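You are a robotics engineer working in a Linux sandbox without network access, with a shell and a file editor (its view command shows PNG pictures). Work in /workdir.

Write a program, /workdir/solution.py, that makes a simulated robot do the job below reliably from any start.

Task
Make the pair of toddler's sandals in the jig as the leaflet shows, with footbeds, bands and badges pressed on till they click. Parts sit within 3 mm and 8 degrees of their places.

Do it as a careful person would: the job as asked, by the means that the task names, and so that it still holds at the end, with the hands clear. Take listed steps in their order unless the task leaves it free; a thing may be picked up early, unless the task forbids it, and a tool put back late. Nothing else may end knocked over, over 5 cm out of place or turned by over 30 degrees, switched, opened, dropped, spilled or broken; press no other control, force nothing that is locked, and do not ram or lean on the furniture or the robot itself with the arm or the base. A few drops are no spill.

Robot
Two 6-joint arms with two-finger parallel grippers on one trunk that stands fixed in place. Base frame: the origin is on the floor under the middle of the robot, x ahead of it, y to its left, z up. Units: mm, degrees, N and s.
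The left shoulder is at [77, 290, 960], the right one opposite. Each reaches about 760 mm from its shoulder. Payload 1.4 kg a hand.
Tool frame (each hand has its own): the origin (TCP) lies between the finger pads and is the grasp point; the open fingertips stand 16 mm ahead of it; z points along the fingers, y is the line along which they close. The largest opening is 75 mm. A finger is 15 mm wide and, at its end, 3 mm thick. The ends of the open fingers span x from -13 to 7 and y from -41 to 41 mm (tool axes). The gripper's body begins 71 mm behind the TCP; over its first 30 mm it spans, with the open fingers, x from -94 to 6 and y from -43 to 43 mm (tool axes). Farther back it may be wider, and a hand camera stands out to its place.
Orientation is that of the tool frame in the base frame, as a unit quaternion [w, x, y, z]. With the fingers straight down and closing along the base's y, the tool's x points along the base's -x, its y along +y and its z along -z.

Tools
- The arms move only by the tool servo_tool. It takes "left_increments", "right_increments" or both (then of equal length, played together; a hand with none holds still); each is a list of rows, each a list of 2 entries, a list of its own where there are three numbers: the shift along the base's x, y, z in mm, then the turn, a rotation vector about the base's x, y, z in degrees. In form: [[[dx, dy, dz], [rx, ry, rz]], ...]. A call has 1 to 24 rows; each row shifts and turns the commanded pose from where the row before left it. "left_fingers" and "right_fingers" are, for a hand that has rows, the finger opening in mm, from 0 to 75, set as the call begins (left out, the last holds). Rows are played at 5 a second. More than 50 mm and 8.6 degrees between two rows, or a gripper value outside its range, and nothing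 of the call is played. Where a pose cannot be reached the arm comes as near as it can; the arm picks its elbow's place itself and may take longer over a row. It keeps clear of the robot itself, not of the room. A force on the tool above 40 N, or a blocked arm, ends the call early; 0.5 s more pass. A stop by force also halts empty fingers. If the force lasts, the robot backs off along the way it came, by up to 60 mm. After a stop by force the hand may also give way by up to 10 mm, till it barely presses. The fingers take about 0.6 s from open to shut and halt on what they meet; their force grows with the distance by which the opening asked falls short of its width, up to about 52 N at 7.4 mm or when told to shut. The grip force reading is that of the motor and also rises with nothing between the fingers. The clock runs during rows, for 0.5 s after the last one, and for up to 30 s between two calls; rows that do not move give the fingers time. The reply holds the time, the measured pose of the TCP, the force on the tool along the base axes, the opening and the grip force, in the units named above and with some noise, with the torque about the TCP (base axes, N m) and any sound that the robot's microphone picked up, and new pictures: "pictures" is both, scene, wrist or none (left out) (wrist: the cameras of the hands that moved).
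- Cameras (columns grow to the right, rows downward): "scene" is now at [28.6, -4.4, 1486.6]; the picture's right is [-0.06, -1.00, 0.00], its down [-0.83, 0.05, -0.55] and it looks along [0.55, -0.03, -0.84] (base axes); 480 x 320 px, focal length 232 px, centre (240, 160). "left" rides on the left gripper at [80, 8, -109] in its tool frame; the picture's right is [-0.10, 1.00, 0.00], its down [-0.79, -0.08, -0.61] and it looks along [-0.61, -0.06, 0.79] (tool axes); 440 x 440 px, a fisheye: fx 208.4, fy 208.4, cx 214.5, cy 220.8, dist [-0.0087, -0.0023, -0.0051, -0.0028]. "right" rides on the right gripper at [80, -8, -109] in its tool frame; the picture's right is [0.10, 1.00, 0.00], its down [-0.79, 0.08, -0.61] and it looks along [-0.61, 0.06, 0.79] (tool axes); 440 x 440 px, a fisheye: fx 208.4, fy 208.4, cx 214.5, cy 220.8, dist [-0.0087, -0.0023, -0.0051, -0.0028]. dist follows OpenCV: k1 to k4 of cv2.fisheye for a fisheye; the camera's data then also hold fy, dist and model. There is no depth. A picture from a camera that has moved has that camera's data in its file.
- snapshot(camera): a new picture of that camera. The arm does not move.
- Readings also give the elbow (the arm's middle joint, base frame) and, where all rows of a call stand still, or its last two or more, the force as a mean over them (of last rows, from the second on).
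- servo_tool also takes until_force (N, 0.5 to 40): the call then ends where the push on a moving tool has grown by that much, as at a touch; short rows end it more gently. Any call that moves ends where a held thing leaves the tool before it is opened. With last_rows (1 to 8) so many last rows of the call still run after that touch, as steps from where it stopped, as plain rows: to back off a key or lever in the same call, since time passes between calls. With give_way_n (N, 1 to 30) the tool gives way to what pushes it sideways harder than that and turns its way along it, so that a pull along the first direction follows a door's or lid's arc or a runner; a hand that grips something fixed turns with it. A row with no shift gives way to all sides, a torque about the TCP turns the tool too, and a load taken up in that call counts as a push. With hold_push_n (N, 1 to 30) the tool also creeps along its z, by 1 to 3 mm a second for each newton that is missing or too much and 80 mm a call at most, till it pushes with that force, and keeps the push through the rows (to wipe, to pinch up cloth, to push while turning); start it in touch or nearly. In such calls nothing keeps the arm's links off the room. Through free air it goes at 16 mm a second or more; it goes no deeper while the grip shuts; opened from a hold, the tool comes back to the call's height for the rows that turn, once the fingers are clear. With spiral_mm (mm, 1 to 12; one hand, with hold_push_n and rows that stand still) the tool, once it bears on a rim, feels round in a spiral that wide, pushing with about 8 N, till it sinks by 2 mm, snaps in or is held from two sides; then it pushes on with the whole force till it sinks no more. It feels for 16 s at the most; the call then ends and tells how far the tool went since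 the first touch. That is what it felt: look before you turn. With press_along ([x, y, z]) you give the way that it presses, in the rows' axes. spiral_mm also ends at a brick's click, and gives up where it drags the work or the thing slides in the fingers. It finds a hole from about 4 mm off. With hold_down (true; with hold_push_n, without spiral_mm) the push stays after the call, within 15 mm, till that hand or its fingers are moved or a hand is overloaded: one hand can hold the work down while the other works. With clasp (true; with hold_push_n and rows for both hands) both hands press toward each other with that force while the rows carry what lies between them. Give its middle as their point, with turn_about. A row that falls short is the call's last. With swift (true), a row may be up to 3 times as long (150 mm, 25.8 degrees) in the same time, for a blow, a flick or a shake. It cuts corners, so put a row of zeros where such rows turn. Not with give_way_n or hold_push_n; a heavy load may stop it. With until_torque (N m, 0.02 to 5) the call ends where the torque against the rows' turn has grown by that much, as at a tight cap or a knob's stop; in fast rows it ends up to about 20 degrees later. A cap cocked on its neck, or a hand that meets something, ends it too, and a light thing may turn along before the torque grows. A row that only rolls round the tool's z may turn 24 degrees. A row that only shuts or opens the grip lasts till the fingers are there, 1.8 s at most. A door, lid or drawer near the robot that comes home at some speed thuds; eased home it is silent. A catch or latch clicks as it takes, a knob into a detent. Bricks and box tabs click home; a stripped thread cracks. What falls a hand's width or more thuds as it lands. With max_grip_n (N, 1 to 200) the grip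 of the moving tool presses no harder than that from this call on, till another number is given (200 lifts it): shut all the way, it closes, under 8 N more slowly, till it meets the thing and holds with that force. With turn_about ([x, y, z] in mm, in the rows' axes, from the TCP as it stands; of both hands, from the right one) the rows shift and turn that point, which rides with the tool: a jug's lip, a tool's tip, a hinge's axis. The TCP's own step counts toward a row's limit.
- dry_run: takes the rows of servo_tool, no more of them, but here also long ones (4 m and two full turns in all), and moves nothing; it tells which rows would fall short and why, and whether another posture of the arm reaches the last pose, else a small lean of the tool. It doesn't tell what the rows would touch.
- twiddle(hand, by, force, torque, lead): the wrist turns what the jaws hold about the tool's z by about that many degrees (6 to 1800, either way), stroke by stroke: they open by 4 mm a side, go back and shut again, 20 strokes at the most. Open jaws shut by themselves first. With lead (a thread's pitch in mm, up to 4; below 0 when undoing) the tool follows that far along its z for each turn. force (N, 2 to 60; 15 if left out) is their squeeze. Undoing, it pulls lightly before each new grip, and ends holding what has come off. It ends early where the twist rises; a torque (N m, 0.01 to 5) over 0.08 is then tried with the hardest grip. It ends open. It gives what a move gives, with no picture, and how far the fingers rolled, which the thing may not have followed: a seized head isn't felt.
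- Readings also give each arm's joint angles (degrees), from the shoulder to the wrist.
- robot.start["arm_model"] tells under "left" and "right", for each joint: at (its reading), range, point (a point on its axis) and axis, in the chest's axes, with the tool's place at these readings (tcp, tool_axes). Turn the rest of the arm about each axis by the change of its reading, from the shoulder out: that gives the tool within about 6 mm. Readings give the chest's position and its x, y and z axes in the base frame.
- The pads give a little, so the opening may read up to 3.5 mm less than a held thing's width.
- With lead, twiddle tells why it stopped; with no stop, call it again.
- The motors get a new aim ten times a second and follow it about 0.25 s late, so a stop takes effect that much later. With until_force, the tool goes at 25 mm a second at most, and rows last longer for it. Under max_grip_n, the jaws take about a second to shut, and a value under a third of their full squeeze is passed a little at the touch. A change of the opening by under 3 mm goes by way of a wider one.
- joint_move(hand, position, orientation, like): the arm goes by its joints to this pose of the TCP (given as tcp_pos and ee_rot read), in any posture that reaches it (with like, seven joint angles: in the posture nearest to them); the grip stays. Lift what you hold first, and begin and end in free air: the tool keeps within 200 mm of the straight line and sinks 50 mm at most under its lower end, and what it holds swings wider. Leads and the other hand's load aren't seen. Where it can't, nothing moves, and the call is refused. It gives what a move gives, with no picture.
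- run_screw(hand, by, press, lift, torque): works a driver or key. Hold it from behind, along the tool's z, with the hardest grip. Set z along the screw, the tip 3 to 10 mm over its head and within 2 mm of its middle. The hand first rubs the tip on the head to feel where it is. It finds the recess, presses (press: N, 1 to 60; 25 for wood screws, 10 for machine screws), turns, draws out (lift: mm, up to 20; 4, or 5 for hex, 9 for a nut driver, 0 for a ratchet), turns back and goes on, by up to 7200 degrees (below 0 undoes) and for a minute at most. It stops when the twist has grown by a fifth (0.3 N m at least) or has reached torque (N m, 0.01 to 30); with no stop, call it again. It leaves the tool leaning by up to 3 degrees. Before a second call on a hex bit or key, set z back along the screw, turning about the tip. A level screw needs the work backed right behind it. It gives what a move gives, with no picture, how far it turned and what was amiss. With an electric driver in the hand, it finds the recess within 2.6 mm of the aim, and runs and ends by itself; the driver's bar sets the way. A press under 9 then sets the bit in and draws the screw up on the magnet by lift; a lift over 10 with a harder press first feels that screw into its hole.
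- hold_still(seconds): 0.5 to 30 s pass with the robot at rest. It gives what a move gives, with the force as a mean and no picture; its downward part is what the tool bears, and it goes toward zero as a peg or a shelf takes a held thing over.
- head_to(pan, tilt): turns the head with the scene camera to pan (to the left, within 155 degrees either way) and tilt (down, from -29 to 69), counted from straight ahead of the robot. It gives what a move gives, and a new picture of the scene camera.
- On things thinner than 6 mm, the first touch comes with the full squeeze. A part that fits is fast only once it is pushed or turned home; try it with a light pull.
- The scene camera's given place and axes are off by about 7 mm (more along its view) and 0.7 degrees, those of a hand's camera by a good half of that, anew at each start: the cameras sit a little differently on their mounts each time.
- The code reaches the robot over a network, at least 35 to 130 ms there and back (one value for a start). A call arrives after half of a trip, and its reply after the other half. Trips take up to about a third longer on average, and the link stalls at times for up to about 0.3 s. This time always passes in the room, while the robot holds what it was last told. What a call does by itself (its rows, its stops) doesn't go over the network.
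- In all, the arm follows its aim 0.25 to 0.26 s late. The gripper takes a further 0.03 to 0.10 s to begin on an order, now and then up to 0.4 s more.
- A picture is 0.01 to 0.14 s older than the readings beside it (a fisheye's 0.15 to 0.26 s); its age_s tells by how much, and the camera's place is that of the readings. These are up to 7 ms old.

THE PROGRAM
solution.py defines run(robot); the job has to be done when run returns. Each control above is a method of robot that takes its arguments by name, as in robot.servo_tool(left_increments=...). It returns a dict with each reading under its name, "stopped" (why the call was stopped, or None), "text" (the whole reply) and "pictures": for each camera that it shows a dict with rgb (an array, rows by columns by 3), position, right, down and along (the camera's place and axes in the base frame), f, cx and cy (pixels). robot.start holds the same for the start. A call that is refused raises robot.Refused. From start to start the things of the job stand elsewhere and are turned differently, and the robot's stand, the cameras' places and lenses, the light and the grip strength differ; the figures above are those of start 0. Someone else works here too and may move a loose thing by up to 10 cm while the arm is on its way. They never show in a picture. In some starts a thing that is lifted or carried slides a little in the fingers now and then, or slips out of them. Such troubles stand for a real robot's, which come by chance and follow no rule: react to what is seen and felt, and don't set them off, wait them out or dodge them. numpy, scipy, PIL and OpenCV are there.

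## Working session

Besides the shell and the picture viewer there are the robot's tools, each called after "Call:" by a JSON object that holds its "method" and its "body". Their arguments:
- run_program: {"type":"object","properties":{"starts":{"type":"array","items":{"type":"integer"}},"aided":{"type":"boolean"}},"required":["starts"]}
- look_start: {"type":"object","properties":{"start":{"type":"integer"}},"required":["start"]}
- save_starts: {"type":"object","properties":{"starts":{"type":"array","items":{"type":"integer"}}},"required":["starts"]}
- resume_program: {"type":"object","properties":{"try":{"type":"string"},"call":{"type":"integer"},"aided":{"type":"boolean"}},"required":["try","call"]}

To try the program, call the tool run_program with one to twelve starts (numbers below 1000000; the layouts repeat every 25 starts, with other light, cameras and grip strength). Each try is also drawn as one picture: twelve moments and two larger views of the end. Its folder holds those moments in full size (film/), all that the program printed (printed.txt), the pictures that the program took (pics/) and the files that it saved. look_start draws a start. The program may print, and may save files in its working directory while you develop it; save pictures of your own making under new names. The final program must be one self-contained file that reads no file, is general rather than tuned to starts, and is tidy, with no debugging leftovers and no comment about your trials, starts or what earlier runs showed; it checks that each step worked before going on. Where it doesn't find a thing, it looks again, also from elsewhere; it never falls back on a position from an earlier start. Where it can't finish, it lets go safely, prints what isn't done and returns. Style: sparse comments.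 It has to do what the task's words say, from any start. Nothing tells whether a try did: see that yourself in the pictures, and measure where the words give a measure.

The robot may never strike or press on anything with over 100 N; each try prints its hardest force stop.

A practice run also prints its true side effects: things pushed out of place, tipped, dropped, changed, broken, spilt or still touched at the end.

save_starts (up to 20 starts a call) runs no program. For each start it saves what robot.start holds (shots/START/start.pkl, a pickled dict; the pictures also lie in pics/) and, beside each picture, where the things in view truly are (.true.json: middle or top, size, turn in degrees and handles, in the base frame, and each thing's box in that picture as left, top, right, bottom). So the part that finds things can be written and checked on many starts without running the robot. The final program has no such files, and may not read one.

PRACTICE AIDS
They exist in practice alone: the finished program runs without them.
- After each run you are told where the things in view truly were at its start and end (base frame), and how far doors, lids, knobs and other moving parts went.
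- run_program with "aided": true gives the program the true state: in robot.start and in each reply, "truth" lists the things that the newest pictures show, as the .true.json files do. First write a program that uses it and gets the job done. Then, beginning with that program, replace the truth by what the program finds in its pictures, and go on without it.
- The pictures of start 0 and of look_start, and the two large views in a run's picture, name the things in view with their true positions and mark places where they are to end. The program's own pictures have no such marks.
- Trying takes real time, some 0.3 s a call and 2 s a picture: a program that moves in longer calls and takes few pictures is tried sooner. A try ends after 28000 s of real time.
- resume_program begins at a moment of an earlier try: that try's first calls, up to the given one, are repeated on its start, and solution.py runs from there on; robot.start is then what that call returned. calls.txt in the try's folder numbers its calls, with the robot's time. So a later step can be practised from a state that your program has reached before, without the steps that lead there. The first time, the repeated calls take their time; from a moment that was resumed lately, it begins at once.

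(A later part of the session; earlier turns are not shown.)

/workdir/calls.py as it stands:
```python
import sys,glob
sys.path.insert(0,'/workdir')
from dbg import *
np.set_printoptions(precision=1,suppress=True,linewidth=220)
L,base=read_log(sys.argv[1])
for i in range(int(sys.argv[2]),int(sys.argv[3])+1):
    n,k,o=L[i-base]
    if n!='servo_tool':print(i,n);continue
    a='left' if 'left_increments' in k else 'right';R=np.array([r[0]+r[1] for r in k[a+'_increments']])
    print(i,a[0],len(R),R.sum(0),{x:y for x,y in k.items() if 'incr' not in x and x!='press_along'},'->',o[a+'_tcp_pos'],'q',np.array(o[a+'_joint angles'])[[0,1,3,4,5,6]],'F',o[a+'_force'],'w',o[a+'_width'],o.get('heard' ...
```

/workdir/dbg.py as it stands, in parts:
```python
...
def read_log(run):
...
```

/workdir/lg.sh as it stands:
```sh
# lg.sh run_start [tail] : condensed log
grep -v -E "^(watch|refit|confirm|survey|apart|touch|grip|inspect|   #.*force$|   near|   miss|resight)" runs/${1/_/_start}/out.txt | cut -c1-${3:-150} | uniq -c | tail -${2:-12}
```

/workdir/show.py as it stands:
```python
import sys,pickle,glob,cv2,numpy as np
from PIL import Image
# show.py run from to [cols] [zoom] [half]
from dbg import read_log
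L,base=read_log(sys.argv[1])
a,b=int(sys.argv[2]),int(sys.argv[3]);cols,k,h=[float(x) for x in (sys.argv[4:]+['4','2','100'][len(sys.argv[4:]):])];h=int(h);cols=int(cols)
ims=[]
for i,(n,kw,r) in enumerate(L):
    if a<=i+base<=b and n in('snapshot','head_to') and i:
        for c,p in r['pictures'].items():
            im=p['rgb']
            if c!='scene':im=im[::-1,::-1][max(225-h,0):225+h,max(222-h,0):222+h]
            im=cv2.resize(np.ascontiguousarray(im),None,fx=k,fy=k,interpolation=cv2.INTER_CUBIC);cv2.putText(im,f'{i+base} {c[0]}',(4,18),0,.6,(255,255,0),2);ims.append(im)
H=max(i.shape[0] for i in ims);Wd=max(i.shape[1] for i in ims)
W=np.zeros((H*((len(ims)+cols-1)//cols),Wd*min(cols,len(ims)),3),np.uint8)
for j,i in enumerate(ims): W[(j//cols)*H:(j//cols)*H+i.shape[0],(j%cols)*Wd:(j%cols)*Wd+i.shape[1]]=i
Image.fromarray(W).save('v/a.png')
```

View /workdir/v/a.png

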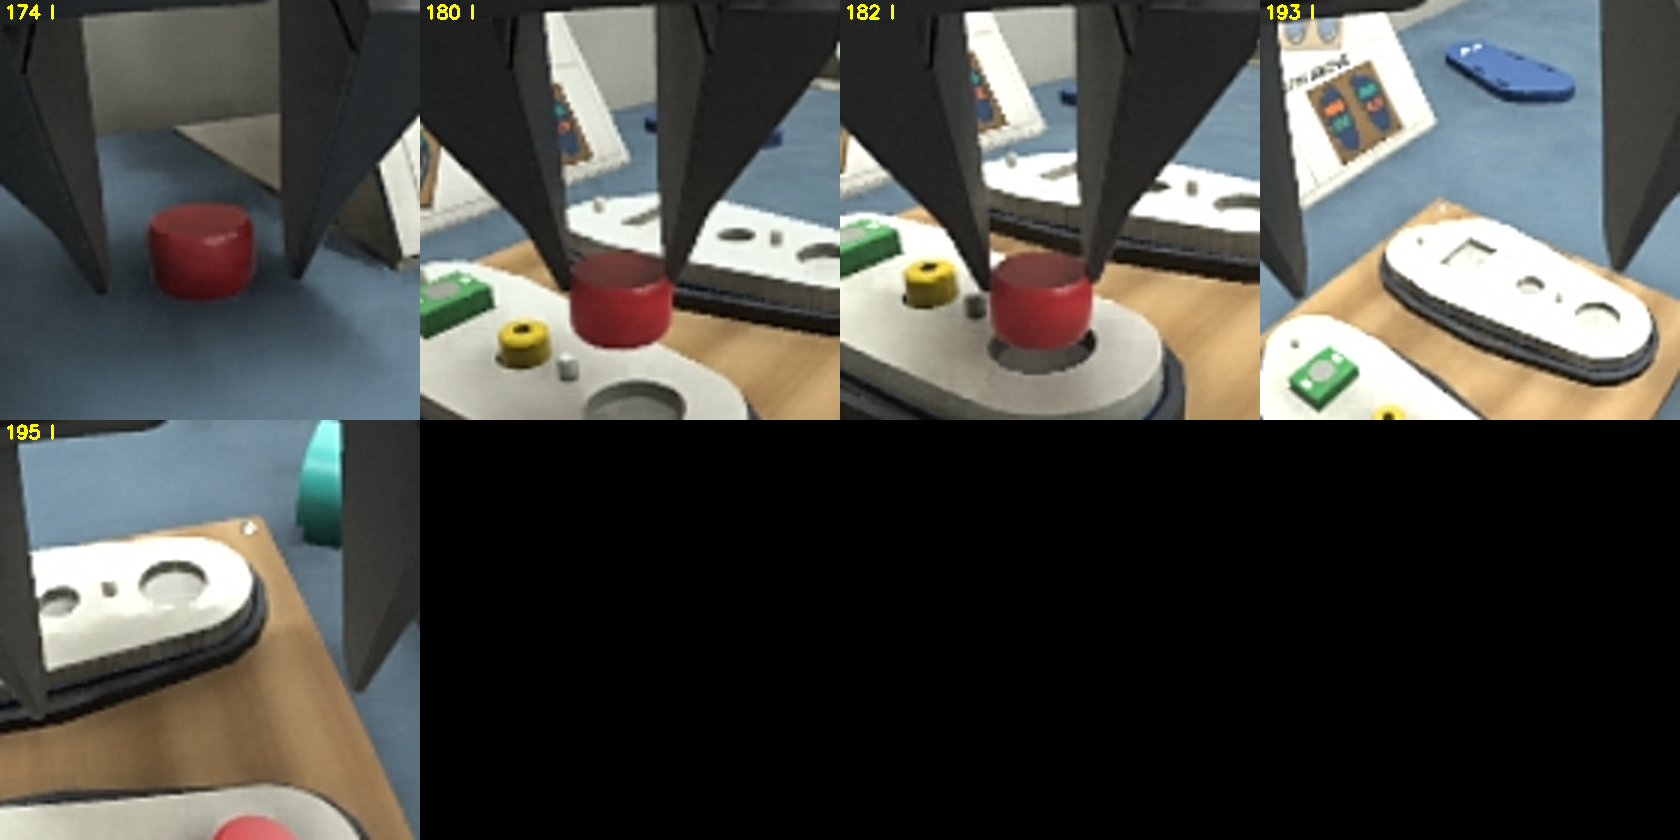

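```bash
cd /workdir; python3 calls.py 027_193 170 179; grep -h "^grip" runs/027*/out.txt | python3 -c "
import sys,numpy as np
R=[]
for l in sys.stdin:
    w=l.replace('[',' ').replace(']',' ').split();R.append(list(map(float,w[1:6])))
R=np.array(R);np.set_printoptions(precision=1,suppress=True,linewidth=200)
s=R[R[:,1]<31];print(len(s),np.sort(s[:,4]));print(np.sort(np.hypot(s[:,2],s[:,3]))[-12:]);b=R[R[:,1]>31];print(np.sort(b[:,4])[[0,1,2,3,-4,-3,-2,-1]])"
```

```text
170 l 3 [  0.4   3.9 -22.1  -0.1   0.2   0.3] {'until_force': 14} -> [648.3, 148.4, 779.7] q [14.1 66.8 51.1 27.5 89.1  1. ] F [1.9, -0.4, 0.5] w 43.5  
171 l 24 [  0.    0.  -35.9   0.    0.    0. ] {'until_force': 6} -> [649.3, 148.1, 780.0] q [14.2 67.  50.7 27.7 89.1  1. ] F [-7.4, 1.3, 0.6] w 43.5  stopped in row 2 (
172 l 24 [  0.    0.  -34.9   0.    0.    0. ] {'until_force': 9} -> [649.0, 148.2, 758.4] q [14.1 69.2 51.2 25.1 89.1  1. ] F [-1.2, -0.5, 2.2] w 43.5  stopped in row 18 
173 l 16 [  0.    0.  -23.5   0.    0.    0. ] {'until_force': 9} -> [649.1, 148.3, 758.4] q [14.1 69.2 51.2 25.1 89.1  1. ] F [-1.0, 0.6, 2.6] w 43.5  stopped in row 4 (
174 snapshot
175 l 3 [-0.4 -3.2  8.   0.  -0.2 -0.3] {} -> [648.5, 145.2, 762.4] q [14.4 68.9 50.8 25.8 89.1  1. ] F [2.5, 0.1, -1.7] w 43.5  
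176 l 3 [ 0.3 -0.1  4.  -0.1 -0.3  0.1] {} -> [649.0, 145.2, 766.8] q [14.3 68.2 51.4 25.6 88.9  1. ] F [5.0, -1.3, -1.5] w 43.5  
177 l 1 [0. 0. 0. 0. 0. 0.] {'left_fingers': 0.0} -> [650.6, 145.0, 771.3] q [14.4 67.6 51.7 25.2 89.1  1.2] F [4.3, -1.0, 1.8] w 22.6  
178 l 3 [ 0.  0. 22.  0.  0.  0.] {} -> [648.7, 145.3, 788.2] q [14.4 66.1 50.7 28.3 89.1  1.2] F [0.5, -0.1, -1.1] w 22.6  
179 l 24 [-268.7 -183.5   34.4   -0.3   -0.3  -28.9] {} -> [380.2, -38.1, 826.1] q [ 46.5  30.3 107.4   7.   90.9   4. ] F [-1.2, 3.5, 1.0] w 22.4  
100 [-4.8 -3.6 -3.4 -2.5 -2.3 -1.9 -1.8 -1.7 -1.7 -1.5 -1.5 -1.2 -1.  -1.  -0.9 -0.8 -0.8 -0.8 -0.8 -0.8 -0.7 -0.7 -0.7 -0.6 -0.6 -0.5 -0.4 -0.4 -0.4 -0.4 -0.3 -0.3 -0.2 -0.2 -0.2 -0.2 -0.2 -0.1 -0.1
 -0.1 -0.   0.   0.   0.   0.1  0.1  0.1  0.1  0.1  0.1  0.1  0.2  0.2  0.2  0.3  0.3  0.3  0.3  0.3  0.3  0.3  0.4  0.4  0.4  0.4  0.4  0.4  0.4  0.6  0.6  0.6  0.6  0.7  0.8  0.8  0.8  0.9  0.9
  0.9  1.   1.   1.   1.   1.1  1.1  1.2  1.2  1.3  1.4  1.4  1.4  1.5  1.5  1.6  1.6  1.7  1.8  1.9  1.9  2.1]
[1.2 1.3 1.3 1.3 1.3 1.3 1.8 1.8 2.3 2.5 3.8 7. ]
[-1.9 -1.3 -1.3 -1.1  1.7  1.7  1.8  1.8]
```

```bash
cd /workdir; bash lg.sh 027_199 400 120 | sed -n '8,75p' | grep -v checkpoint | head -52
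```

```text
      1 plan right sole right 20 64.5 5 False
      1 plan left light module left 12 29.6 5 (array([445.62, 301.19, 740.  ]), np.float64(0.0))
      1 plan left light module left 45 29.6 5 False
      1    # 183 the left tool went since the first touch: [0.1, -0.2, -1.2]
      1 STUCK
      1 plan left squeaker left 34 15.5 5 False
      1    # 224 the left tool went since the first touch: [-0.5, 0.4, -1.2]
      1 drag left heel cushion left [-72.   0.   0.] [719.03 346.81 739.99] -0.01 [  1.51  84.72  36.18   6.9   93.27 -90.52]
      1 dragged [ 4.8 -0.2 -0.4] 757.36
      1 plan left heel cushion left 45 25.4 5 (array([445.62, 301.19, 740.  ]), np.float64(0.0))
      1 plan left heel cushion left 20 25.4 5 False
      1 plan right light module right 34 29.6 5 False
      1 plan right squeaker right 20 15.5 5 False
      1 plan right heel cushion right 20 25.4 5 False
      1 plan left footbed left 34 64.5 5 False
      1 plan right footbed right 28 64.5 5 False
      1 plan left low band right 55 28 5 (array([ 436.2 , -238.73,  740.  ]), np.float64(119.99999999999999))
      1 that is the right high band
      1 plan left low band left 45 69 5 False
      1 plan right low band right 34 69 5 False
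      1 plan left high band left 28 28 5 (array([445.27, 281.19, 740.  ]), np.float64(40.0))
      1 plan left high band left 34 60 5 False
      1    # 504 the left tool went since the first touch: [0.0, 0.8, 0.4]
      1 STUCK
      1 pressed left high band [30.03 57.43 58.68 22.69 95.08  0.49] [-8.9  6.  22.5] 0
      1    # 524 heard: pop
      1    # 531 heard: snap
      1 pressed left low band [27.98 59.53 63.38  5.02 93.32  0.49] [-0.5  0.7  6. ] 1
      1 pressed left footbed [33.27 57.15 61.49 39.2  92.43  1.02] [-3.1  3.3 22.4] 0
      1 pressed right low band [19.04 57.12 58.53 29.44 91.45  0.38] [-8.7 -2.7 23. ] 0
      1 pressed right footbed [23.27 63.45 48.77 60.31 91.71 -0.61] [ 0.1  0.6 24.3] 0
      1 the left high band is not in its place
      1 plan left high band left 61 28 5 (array([402.49, 121.92, 740.  ]), np.float64(20.0))
      1 the left high band is not where it was
      1 plan left high band left 55 28 5 (array([422.83, 141.56, 740.  ]), np.float64(20.0))
      2 the left high band is not where it was
      1 plan left high band left 55 28 5 (array([422.83, 141.56, 740.  ]), np.float64(20.0))
      1 the left high band is not where it was
      1 plan left high band left 61 28 5 (array([422.83, 141.56, 740.  ]), np.float64(20.0))
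      1 the left high band is not where it was
      1 plan left high band left 67 28 5 (array([422.83, 141.56, 740.  ]), np.float64(20.0))
      1 the left high band is not where it was
      1 plan left high band left 55 28 5 (array([422.83, 141.56, 740.  ]), np.float64(20.0))
      1 the left high band is not where it was
      1 plan left high band left 49 28 5 (array([422.83, 141.56, 740.  ]), np.float64(20.0))
      1 the left high band is not where it was
      1 plan left high band left 61 28 5 (array([422.83, 141.56, 740.  ]), np.float64(20.0))
      2 the left high band is not where it was
      1 plan left high band left 67 28 5 (array([402.49, 121.92, 740.  ]), np.float64(20.0))
      1 the left high band is not where it was
      1 plan left high band left 61 28 5 (array([422.83, 141.56, 740.  ]), np.float64(20.0))
      2 the left high band is not where it was
```

```bash
cd /workdir; sed -n '/checkpoint 434/,$p' runs/027_start182/out.txt | grep -v "^watch\|force$" | cut -c1-150; python3 show.py 027_182 436 465 4 1 220
```

```text
== checkpoint 434 left star badge
plan left star badge right 4 20.25 5 False
confirm left star badge 0.12 [ 238.52 -139.96  758.5 ] tint 0.0
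resight left star badge []
the left star badge is not where it was
resight left star badge [(np.float64(0.89), np.float64(1.5), array([ 231.04, -139.27,  751.  ]))]
plan left star badge left 4 20.25 5 False
confirm left star badge 0 [ 231.04 -140.15  758.5 ] tint 0.0
resight left star badge []
the left star badge is not where it was
resight left star badge [(np.float64(0.91), np.float64(1.47), array([ 231.2 , -138.92,  751.  ]))]
plan left star badge right -5 20.25 5 False
confirm left star badge 0.82 [ 231.48 -140.29  758.5 ] tint 0.8940419
touch 1.67
confirm left star badge 0.64 [ 231.6  -140.39  758.51] tint 0.847375
grip 19.1 20.25 [-0.7  -0.37 -0.99 -0.2   0.14 -0.08]
refit left star badge 0.95 None [-0.44 -0.03 -0.31  0.23 -0.04 -0.49]
refit left star badge 0.91 None [-0.45 -0.03 -0.32  0.23 -0.04 -0.49]
   near [-0.41 -0.42  9.61 -0.14 -0.02  0.21]
   miss [-0.15  0.9  -0.55  0.33  0.09  0.16] -0.49 [0.3 0.2 0.7] 1
refit left star badge 0.95 None [ 0.14  0.13  0.09  0.    0.   -0.23]
inspect left star badge 0.95 0.27 [ 0.15  0.15  0.09  0.    0.   -0.24]
== checkpoint 466 right flower badge
plan right flower badge right 4 22.0 5 False
confirm right flower badge 0.4 [233.12 -78.94 758.5 ] tint 0.23033223
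resight right flower badge []
the right flower badge is not where it was
resight right flower badge [(np.float64(0.93), np.float64(1.47), array([230.79, -78.78, 751.  ]))]
plan right flower badge right -5 22.0 5 False
confirm right flower badge 0.96 [231.61 -79.46 758.5 ] tint 0.9526059
touch 1.66
confirm right flower badge 0.65 [231.75 -79.75 758.49] tint 0.6401261
grip 20.9 22.0 [-0.22  0.16  0.91  0.07 -0.02 -0.  ]
refit right flower badge 0.98 None [ 0.08 -0.05  0.06  0.01  0.15 -0.05]
refit right flower badge 0.66 None [ 0.08 -0.05  0.06  0.01  0.15 -0.05]
   near [ 0.31 -0.21  9.74 -0.1  -0.01 -0.04]
   miss [-0.04  0.38 -0.81  0.02  0.22  0.03] -0.77 [-2.9 -0.6  0.7] 1
refit right flower badge 0.92 None [ 0.08 -0.17  0.03  0.01  0.01  0.06]
inspect right flower badge 0.92 0.22 [ 0.08 -0.19  0.02  0.01  0.01  0.06]
== checkpoint 492 end
ended 02:09:59 cpu 86.592420354
```

View /workdir/v/a.png

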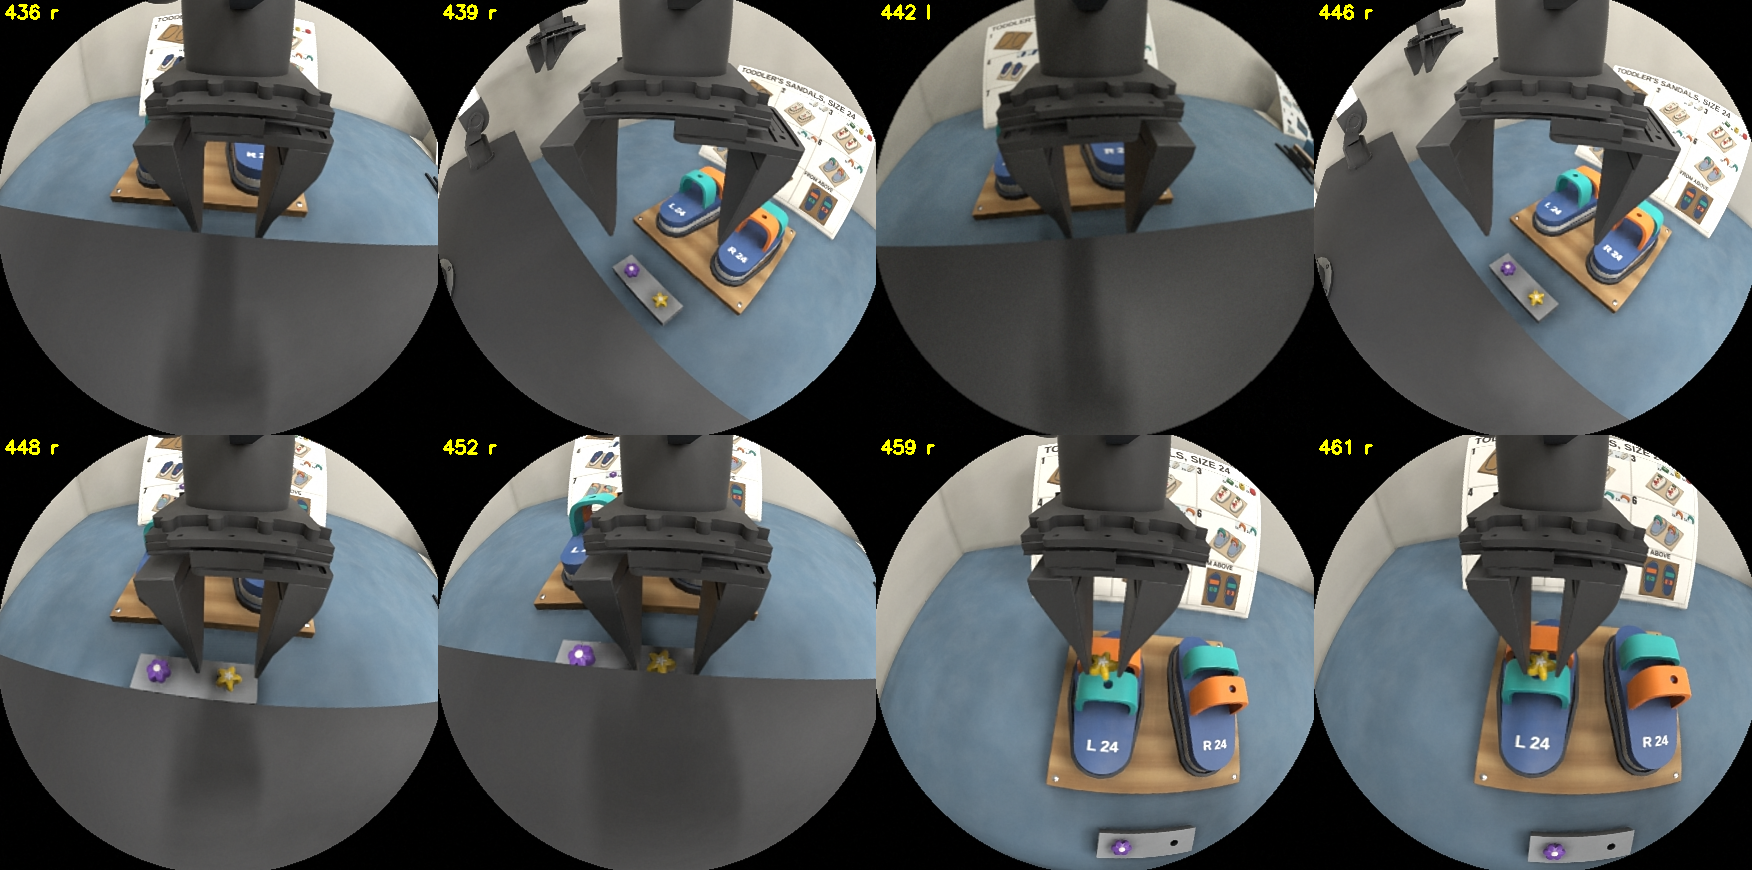

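```bash
cd /workdir; awk '/plan left high band left 34 60/{f=1} f' runs/027_start199/out.txt | grep -v "force$" | head -30 | cut -c1-200; python3 - <<'E'
from dbg import *
L,b=read_log('027_199')
for i in range(470,530):
    t=[(t['name'][-12:],t['centre'],t['yaw'],t['tilt']) for t in L[i][2].get('truth',[]) if ('teal high' in t['name'] or 'left sandal foot' in t['name'])]
    if t and L[i][0]=='snapshot':print(i,t)
E
python3 calls.py 027_199 484 512 | cut -c1-190; python3 show.py 027_199 478 528 4 2.4 90
```

```text
plan left high band left 34 60 5 False
confirm left high band 0.87 [445.54 283.59 768.92] tint 0.7378469
confirm left high band 0.92 [445.82 283.49 768.92] tint 0.71334606
grip 58.5 60 [-0.16 -0.43  1.36  0.02 -0.14 -0.09]
refit left high band 0.88 None [-0.3  -0.1  -0.59  0.23 -0.42  0.54]
watch {'jig': 0.93, 'rim': 0.43, 'left footbed': 0.95, 'right footbed': 0.84, 'left low band': 1.0, 'right low band': 0.93} [ 0.07 -0.37  0.3   0.13  0.03  0.05]
refit left high band 0.86 None [-0.3  -0.1  -0.59  0.23 -0.42  0.53]
watch {'jig': 0.81, 'rim': 0.49, 'left footbed': 0.96, 'right footbed': 0.87, 'left low band': 0.93, 'right low band': 0.9} [ 0.3  -0.37  0.11  0.25 -0.07  0.  ]
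   near [-0.7   0.37 12.02  0.12  0.44  0.17]
   miss [ 0.54  0.01 10.06 -0.03  0.09  0.18] 10.1 [-4.   2.8 -0.1] 0
   near [-0.34 -0.62 14.56 -0.16  0.21 -0.12]
   miss [-1.03  0.35 10.    0.27  0.31  0.06] 10.22 [-6.9  4.8 -1.2] 0
   near [ 0.08 -0.48 12.61  0.12  0.2  -0.09]
   miss [ 1.85 -0.54  9.95  0.07 -0.27  0.02] 10.06 [-0.7  0.3  2. ] 0
   # 504 the left tool went since the first touch: [0.0, 0.8, 0.4]
   miss [ 4.04  1.65  7.5  -0.94 -3.62 -0.2 ] 8.83 [-4.4  1.   8.9] 0
refit left high band 0.72 None [-0.3  -0.1  -0.59  0.23 -0.42  0.53]
watch {'jig': 0.83, 'rim': 0.48, 'left footbed': 0.15, 'right footbed': 0.88, 'left low band': 0.41, 'right low band': 0.91} [-0.11 -1.14 -1.09  0.02 -0.04 -0.08]
STUCK
watch {'jig': 0.8, 'rim': None, 'left footbed': 0.81, 'right footbed': 0.83, 'left low band': 0.83, 'right low band': 0.78} [ 0.09  0.47 -0.24 -0.01  0.18 -0.08]
pressed left high band [30.03 57.43 58.68 22.69 95.08  0.49] [-8.9  6.  22.5] 0
   # 524 heard: pop
watch {'jig': 0.92, 'rim': 0.29, 'left footbed': 0.75, 'right footbed': 0.94, 'left low band': 0.9, 'right low band': 0.79} [ 1.55  0.69  0.71  0.1   0.19 -0.11]
   # 531 heard: snap
pressed left low band [27.98 59.53 63.38  5.02 93.32  0.49] [-0.5  0.7  6. ] 1
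watch {'jig': 0.91, 'rim': None, 'left footbed': 0.94, 'right footbed': 0.96, 'left low band': 0.9, 'right low band': None} [0.16 0.27 1.82 0.02 0.04 0.06]
pressed left footbed [33.27 57.15 61.49 39.2  92.43  1.02] [-3.1  3.3 22.4] 0
watch {'jig': 0.98, 'rim': 0.59, 'left footbed': 0.77, 'right footbed': 0.92, 'left low band': 0.66, 'right low band': 0.94} [1.12 0.17 0.41 0.09 0.04 0.08]
pressed right low band [19.04 57.12 58.53 29.44 91.45  0.38] [-8.7 -2.7 23. ] 0
watch {'jig': 0.78, 'rim': 0.63, 'left footbed': 1.0, 'right footbed': 1.0, 'left low band': None, 'right low band': 0.52} [ 0.1  -0.09  0.16 -0.03  0.15  0.01]
476 [('ndal footbed', [592.0, 12.0, 777.0], -90.0, 0), (' sandal band', [430.0, 270.0, 769.0], 130.0, 0)]
478 [('ndal footbed', [592.0, 12.0, 777.0], -90.0, 0), (' sandal band', [430.0, 270.0, 769.0], 130.0, 0)]
485 [('ndal footbed', [592.0, 12.0, 777.0], -90.0, 0), (' sandal band', [579.0, 14.0, 835.0], 90.0, 1)]
487 [('ndal footbed', [592.0, 12.0, 777.0], -90.0, 0), (' sandal band', [580.0, 12.0, 820.0], 90.0, 1)]
507 [('ndal footbed', [587.0, 13.0, 789.0], -90.0, 9), (' sandal band', [576.0, 15.0, 817.0], 90.0, 1)]
514 [('ndal footbed', [592.0, 12.0, 777.0], -89.0, 0), (' sandal band', [578.0, 13.0, 813.0], 91.0, 0)]
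527 [('ndal footbed', [591.0, 11.0, 777.0], -90.0, 0), (' sandal band', [589.0, 11.0, 806.0], 90.0, 30)]
484 l 24 [ 149.7 -257.8   47.2   -0.8    0.3  -40.5] {} -> [573.5, 9.4, 844.7] q [ 32.9  63.8  41.1  46.4 108.9  26.6] F [-4.6, 3.9, -1.0] w 58.5  
485 snapshot
486 l 3 [  1.3  -2.  -15.4  -0.3   0.1   0. ] {'until_force': 14} -> [574.7, 7.7, 829.6] q [ 33.   65.   42.1  44.1 108.8  26.7] F [2.2, -1.2, 0.7] w 58.5  
487 snapshot
488 l 3 [-0.1 -0.3 -3.1 -0.2  0.   0.1] {} -> [574.2, 8.5, 825.9] q [ 32.9  64.9  43.1  43.4 108.8  26.7] F [2.9, -2.1, -1.0] w 58.5  
489 l 3 [ 0.4 -0.7  0.4 -0.2 -0.1  0.1] {} -> [576.6, 7.1, 829.1] q [ 32.9  65.1  42.1  43.6 108.7  26.7] F [-5.9, 3.5, -0.7] w 58.5  
490 l 3 [-1.7  0.7 -2.6  0.1  0.4  0.1] {} -> [574.0, 9.6, 823.0] q [ 32.8  64.5  44.4  42.3 108.6  26.7] F [5.3, -2.9, 0.9] w 58.5  
491 l 3 [ 1.3 -1.1  3.5 -0.1 -0.1  0.1] {} -> [576.2, 7.0, 829.8] q [ 32.9  64.8  42.5  43.4 108.6  26.7] F [-4.0, 2.5, -0.5] w 58.5  
492 l 3 [-1.2  0.9 -3.3  0.2  0.3  0.2] {} -> [574.6, 8.3, 824.6] q [ 32.8  65.8  41.4  44.5 108.6  27.1] F [-6.0, 4.4, 0.4] w 58.5  
493 l 21 [  0.    0.  -30.2   0.    0.    0. ] {'until_force': 6} -> [574.6, 7.7, 823.3] q [ 32.9  66.1  41.2  44.5 108.6  27.1] F [-6.7, 4.7, 0.6] w 58.5  stopped in row 3 (
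494 l 20 [  0.    0.  -28.9   0.    0.    0. ] {'until_force': 9} -> [575.9, 8.5, 822.6] q [ 32.8  65.6  42.6  43.2 108.8  27. ] F [-4.0, 2.8, -0.1] w 58.5  stopped in row 7 (
495 l 3 [-1.3 -1.2  3.9  0.  -0.1 -0.3] {} -> [575.7, 7.1, 826.0] q [ 32.9  65.9  41.1  44.5 108.7  27. ] F [-4.7, 3.6, -0.1] w 58.5  
496 l 3 [-0.8  0.2  0.4 -0.1 -0.1 -0.2] {} -> [573.9, 7.1, 825.6] q [ 32.9  64.7  43.6  42.9 108.4  26.9] F [-3.4, 2.5, -0.4] w 58.5  
497 l 3 [ 0.6  0.2  0.7  0.2 -0.1  0.1] {} -> [575.0, 6.9, 827.4] q [ 32.9  64.8  43.   43.2 108.4  26.9] F [-4.1, 2.6, 0.1] w 58.5  
498 l 3 [-0.1  0.6 -0.7  0.3  0.1  0.1] {} -> [574.7, 7.2, 827.1] q [ 32.9  65.3  42.1  44.  108.5  26.8] F [-4.7, 3.6, 0.5] w 58.5  
499 l 22 [  0.    0.  -32.7   0.    0.    0. ] {'until_force': 6} -> [573.3, 7.9, 822.8] q [ 33.   65.2  43.1  43.3 108.7  26.8] F [-2.8, 1.2, 0.2] w 58.5  stopped in row 4 (
500 l 19 [  0.    0.  -28.4   0.    0.    0. ] {'until_force': 9} -> [573.8, 7.4, 822.6] q [ 33.   65.5  42.7  43.4 108.8  26.9] F [-6.9, 4.8, -1.2] w 58.5  stopped in row 5 (
501 l 3 [ 2.3  2.5  3.9 -0.3 -0.3  0.2] {} -> [576.0, 8.7, 825.2] q [ 32.8  65.8  41.5  44.2 108.8  26.8] F [3.3, -1.5, 0.0] w 58.5  
502 l 21 [  0.    0.  -30.7   0.    0.    0. ] {'until_force': 6} -> [575.1, 9.4, 822.6] q [ 32.8  65.3  43.   43.2 108.9  26.8] F [-2.5, 1.8, -1.5] w 58.5  stopped in row 5 (
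503 l 19 [  0.    0.  -28.1   0.    0.    0. ] {'until_force': 9} -> [577.4, 8.5, 822.5] q [ 32.8  65.6  42.6  42.8 109.   26.8] F [-0.7, 0.3, 2.0] w 58.5  stopped in row 5 (
504 l 1 [0. 0. 0. 0. 0. 0.] {'hold_push_n': 9, 'spiral_mm': 3} -> [576.5, 9.5, 819.4] q [ 33.   60.6  54.3  32.6 109.7  26.1] F [-4.4, 1.0, 8.9] w 58.5  
505 l 3 [0.  0.  3.5 0.  0.  0. ] {} -> [574.0, 10.7, 815.1] q [ 32.9  61.4  53.3  34.2 109.4  26.8] F [-4.8, 2.4, 0.9] w 58.5  
506 l 3 [ 0.  0. 19.  0.  0.  0.] {} -> [570.8, 11.9, 827.8] q [ 32.9  61.   50.6  38.4 109.2  27.1] F [6.7, -4.3, -1.1] w 58.5  
507 snapshot
508 l 24 [  0.    0.  -35.5   0.    0.    0. ] {'until_force': 6} -> [572.8, 10.4, 827.0] q [ 33.   61.1  50.9  37.5 109.4  27.2] F [-2.8, 2.3, -1.1] w 58.5  stopped in row 4 (
509 l 24 [  0.    0.  -34.8   0.    0.    0. ] {'until_force': 9} -> [571.9, 12.6, 822.3] q [ 33.   61.1  51.9  36.7 110.   27.1] F [-3.8, 3.8, -0.9] w 58.5  stopped in row 9 (
510 l 22 [  0.    0.  -31.5   0.    0.    0. ] {'until_force': 9} -> [572.0, 12.2, 822.4] q [ 33.   61.1  51.9  36.5 110.   27.1] F [-0.5, 0.4, 1.7] w 58.5  stopped in row 6 (
511 l 1 [0. 0. 0. 0. 0. 0.] {'left_fingers': 72.5} -> [571.6, 11.4, 822.6] q [ 33.   61.1  51.8  36.7 109.5  27.1] F [-3.9, 2.1, -0.3] w 72.5  
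512 l 5 [ 0.   0.  53.3  0.   0.   0. ] {} -> [570.2, 12.0, 870.9] q [ 33.   59.6  43.6  46.8 109.5  27.1] F [2.8, -1.3, -1.3] w 72.5  
```

View /workdir/v/a.png

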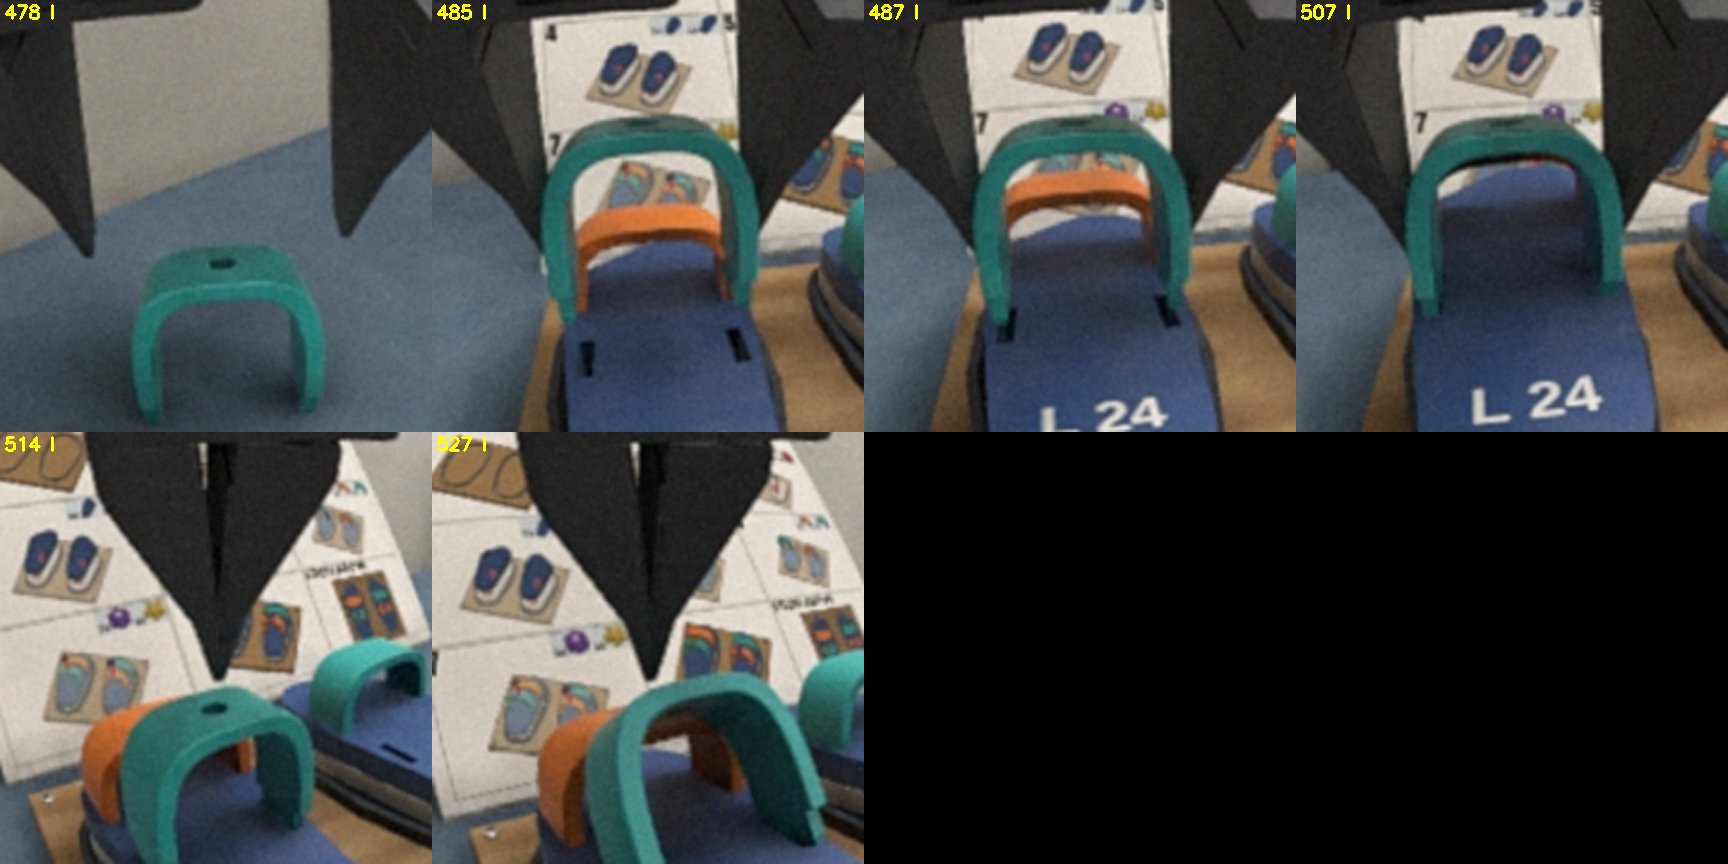

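```bash
cd /workdir; ls; wc -l src/*.py
```

```text
__pycache__
ba.pkl
ba.py
build.py
calls.py
close.pkl
col.py
core.py
dbg.py
dev.py
ed.py
ev.py
ev_new.txt
ev_old.txt
evall.sh
everr.py
evs.py
evv.py
exp.py
fing.py
frozen
jig1.pkl
jig1.py
kin.py
lag.py
lg.sh
med_left.npy
med_right.npy
mont.py
pics
plantest.py
plot.py
r24.txt
rec.py
rec_old.py
resume.txt
rob.py
runs
shots
show.py
sol_dev.py
solution.py
src
src_old1
src_old2
start0
t1.py
t10.py
t11.py
t12.py
t13.py
t14.py
t15.py
t16.py
t17.py
t18.py
t19.py
t2.py
t20.py
t21.py
t22.py
t23.py
t24.py
t25.py
t26.py
t27.py
t28.py
t29.py
t3.py
t30.py
t31.py
t32.py
t4.py
t40.py
t41.py
t42.py
t43.py
t44.py
t45.py
t46.py
t47.py
t48.py
t5.py
t6.py
t7.py
t8.py
t9.py
tab.py
v
vis.py
  154 src/a_geom.py
  205 src/b_models.py
  314 src/c_vision.py
  242 src/d_arm.py
   89 src/e_parts.py
  329 src/f_bench.py
  136 src/g_plan.py
  344 src/h_work.py
 1813 total
```

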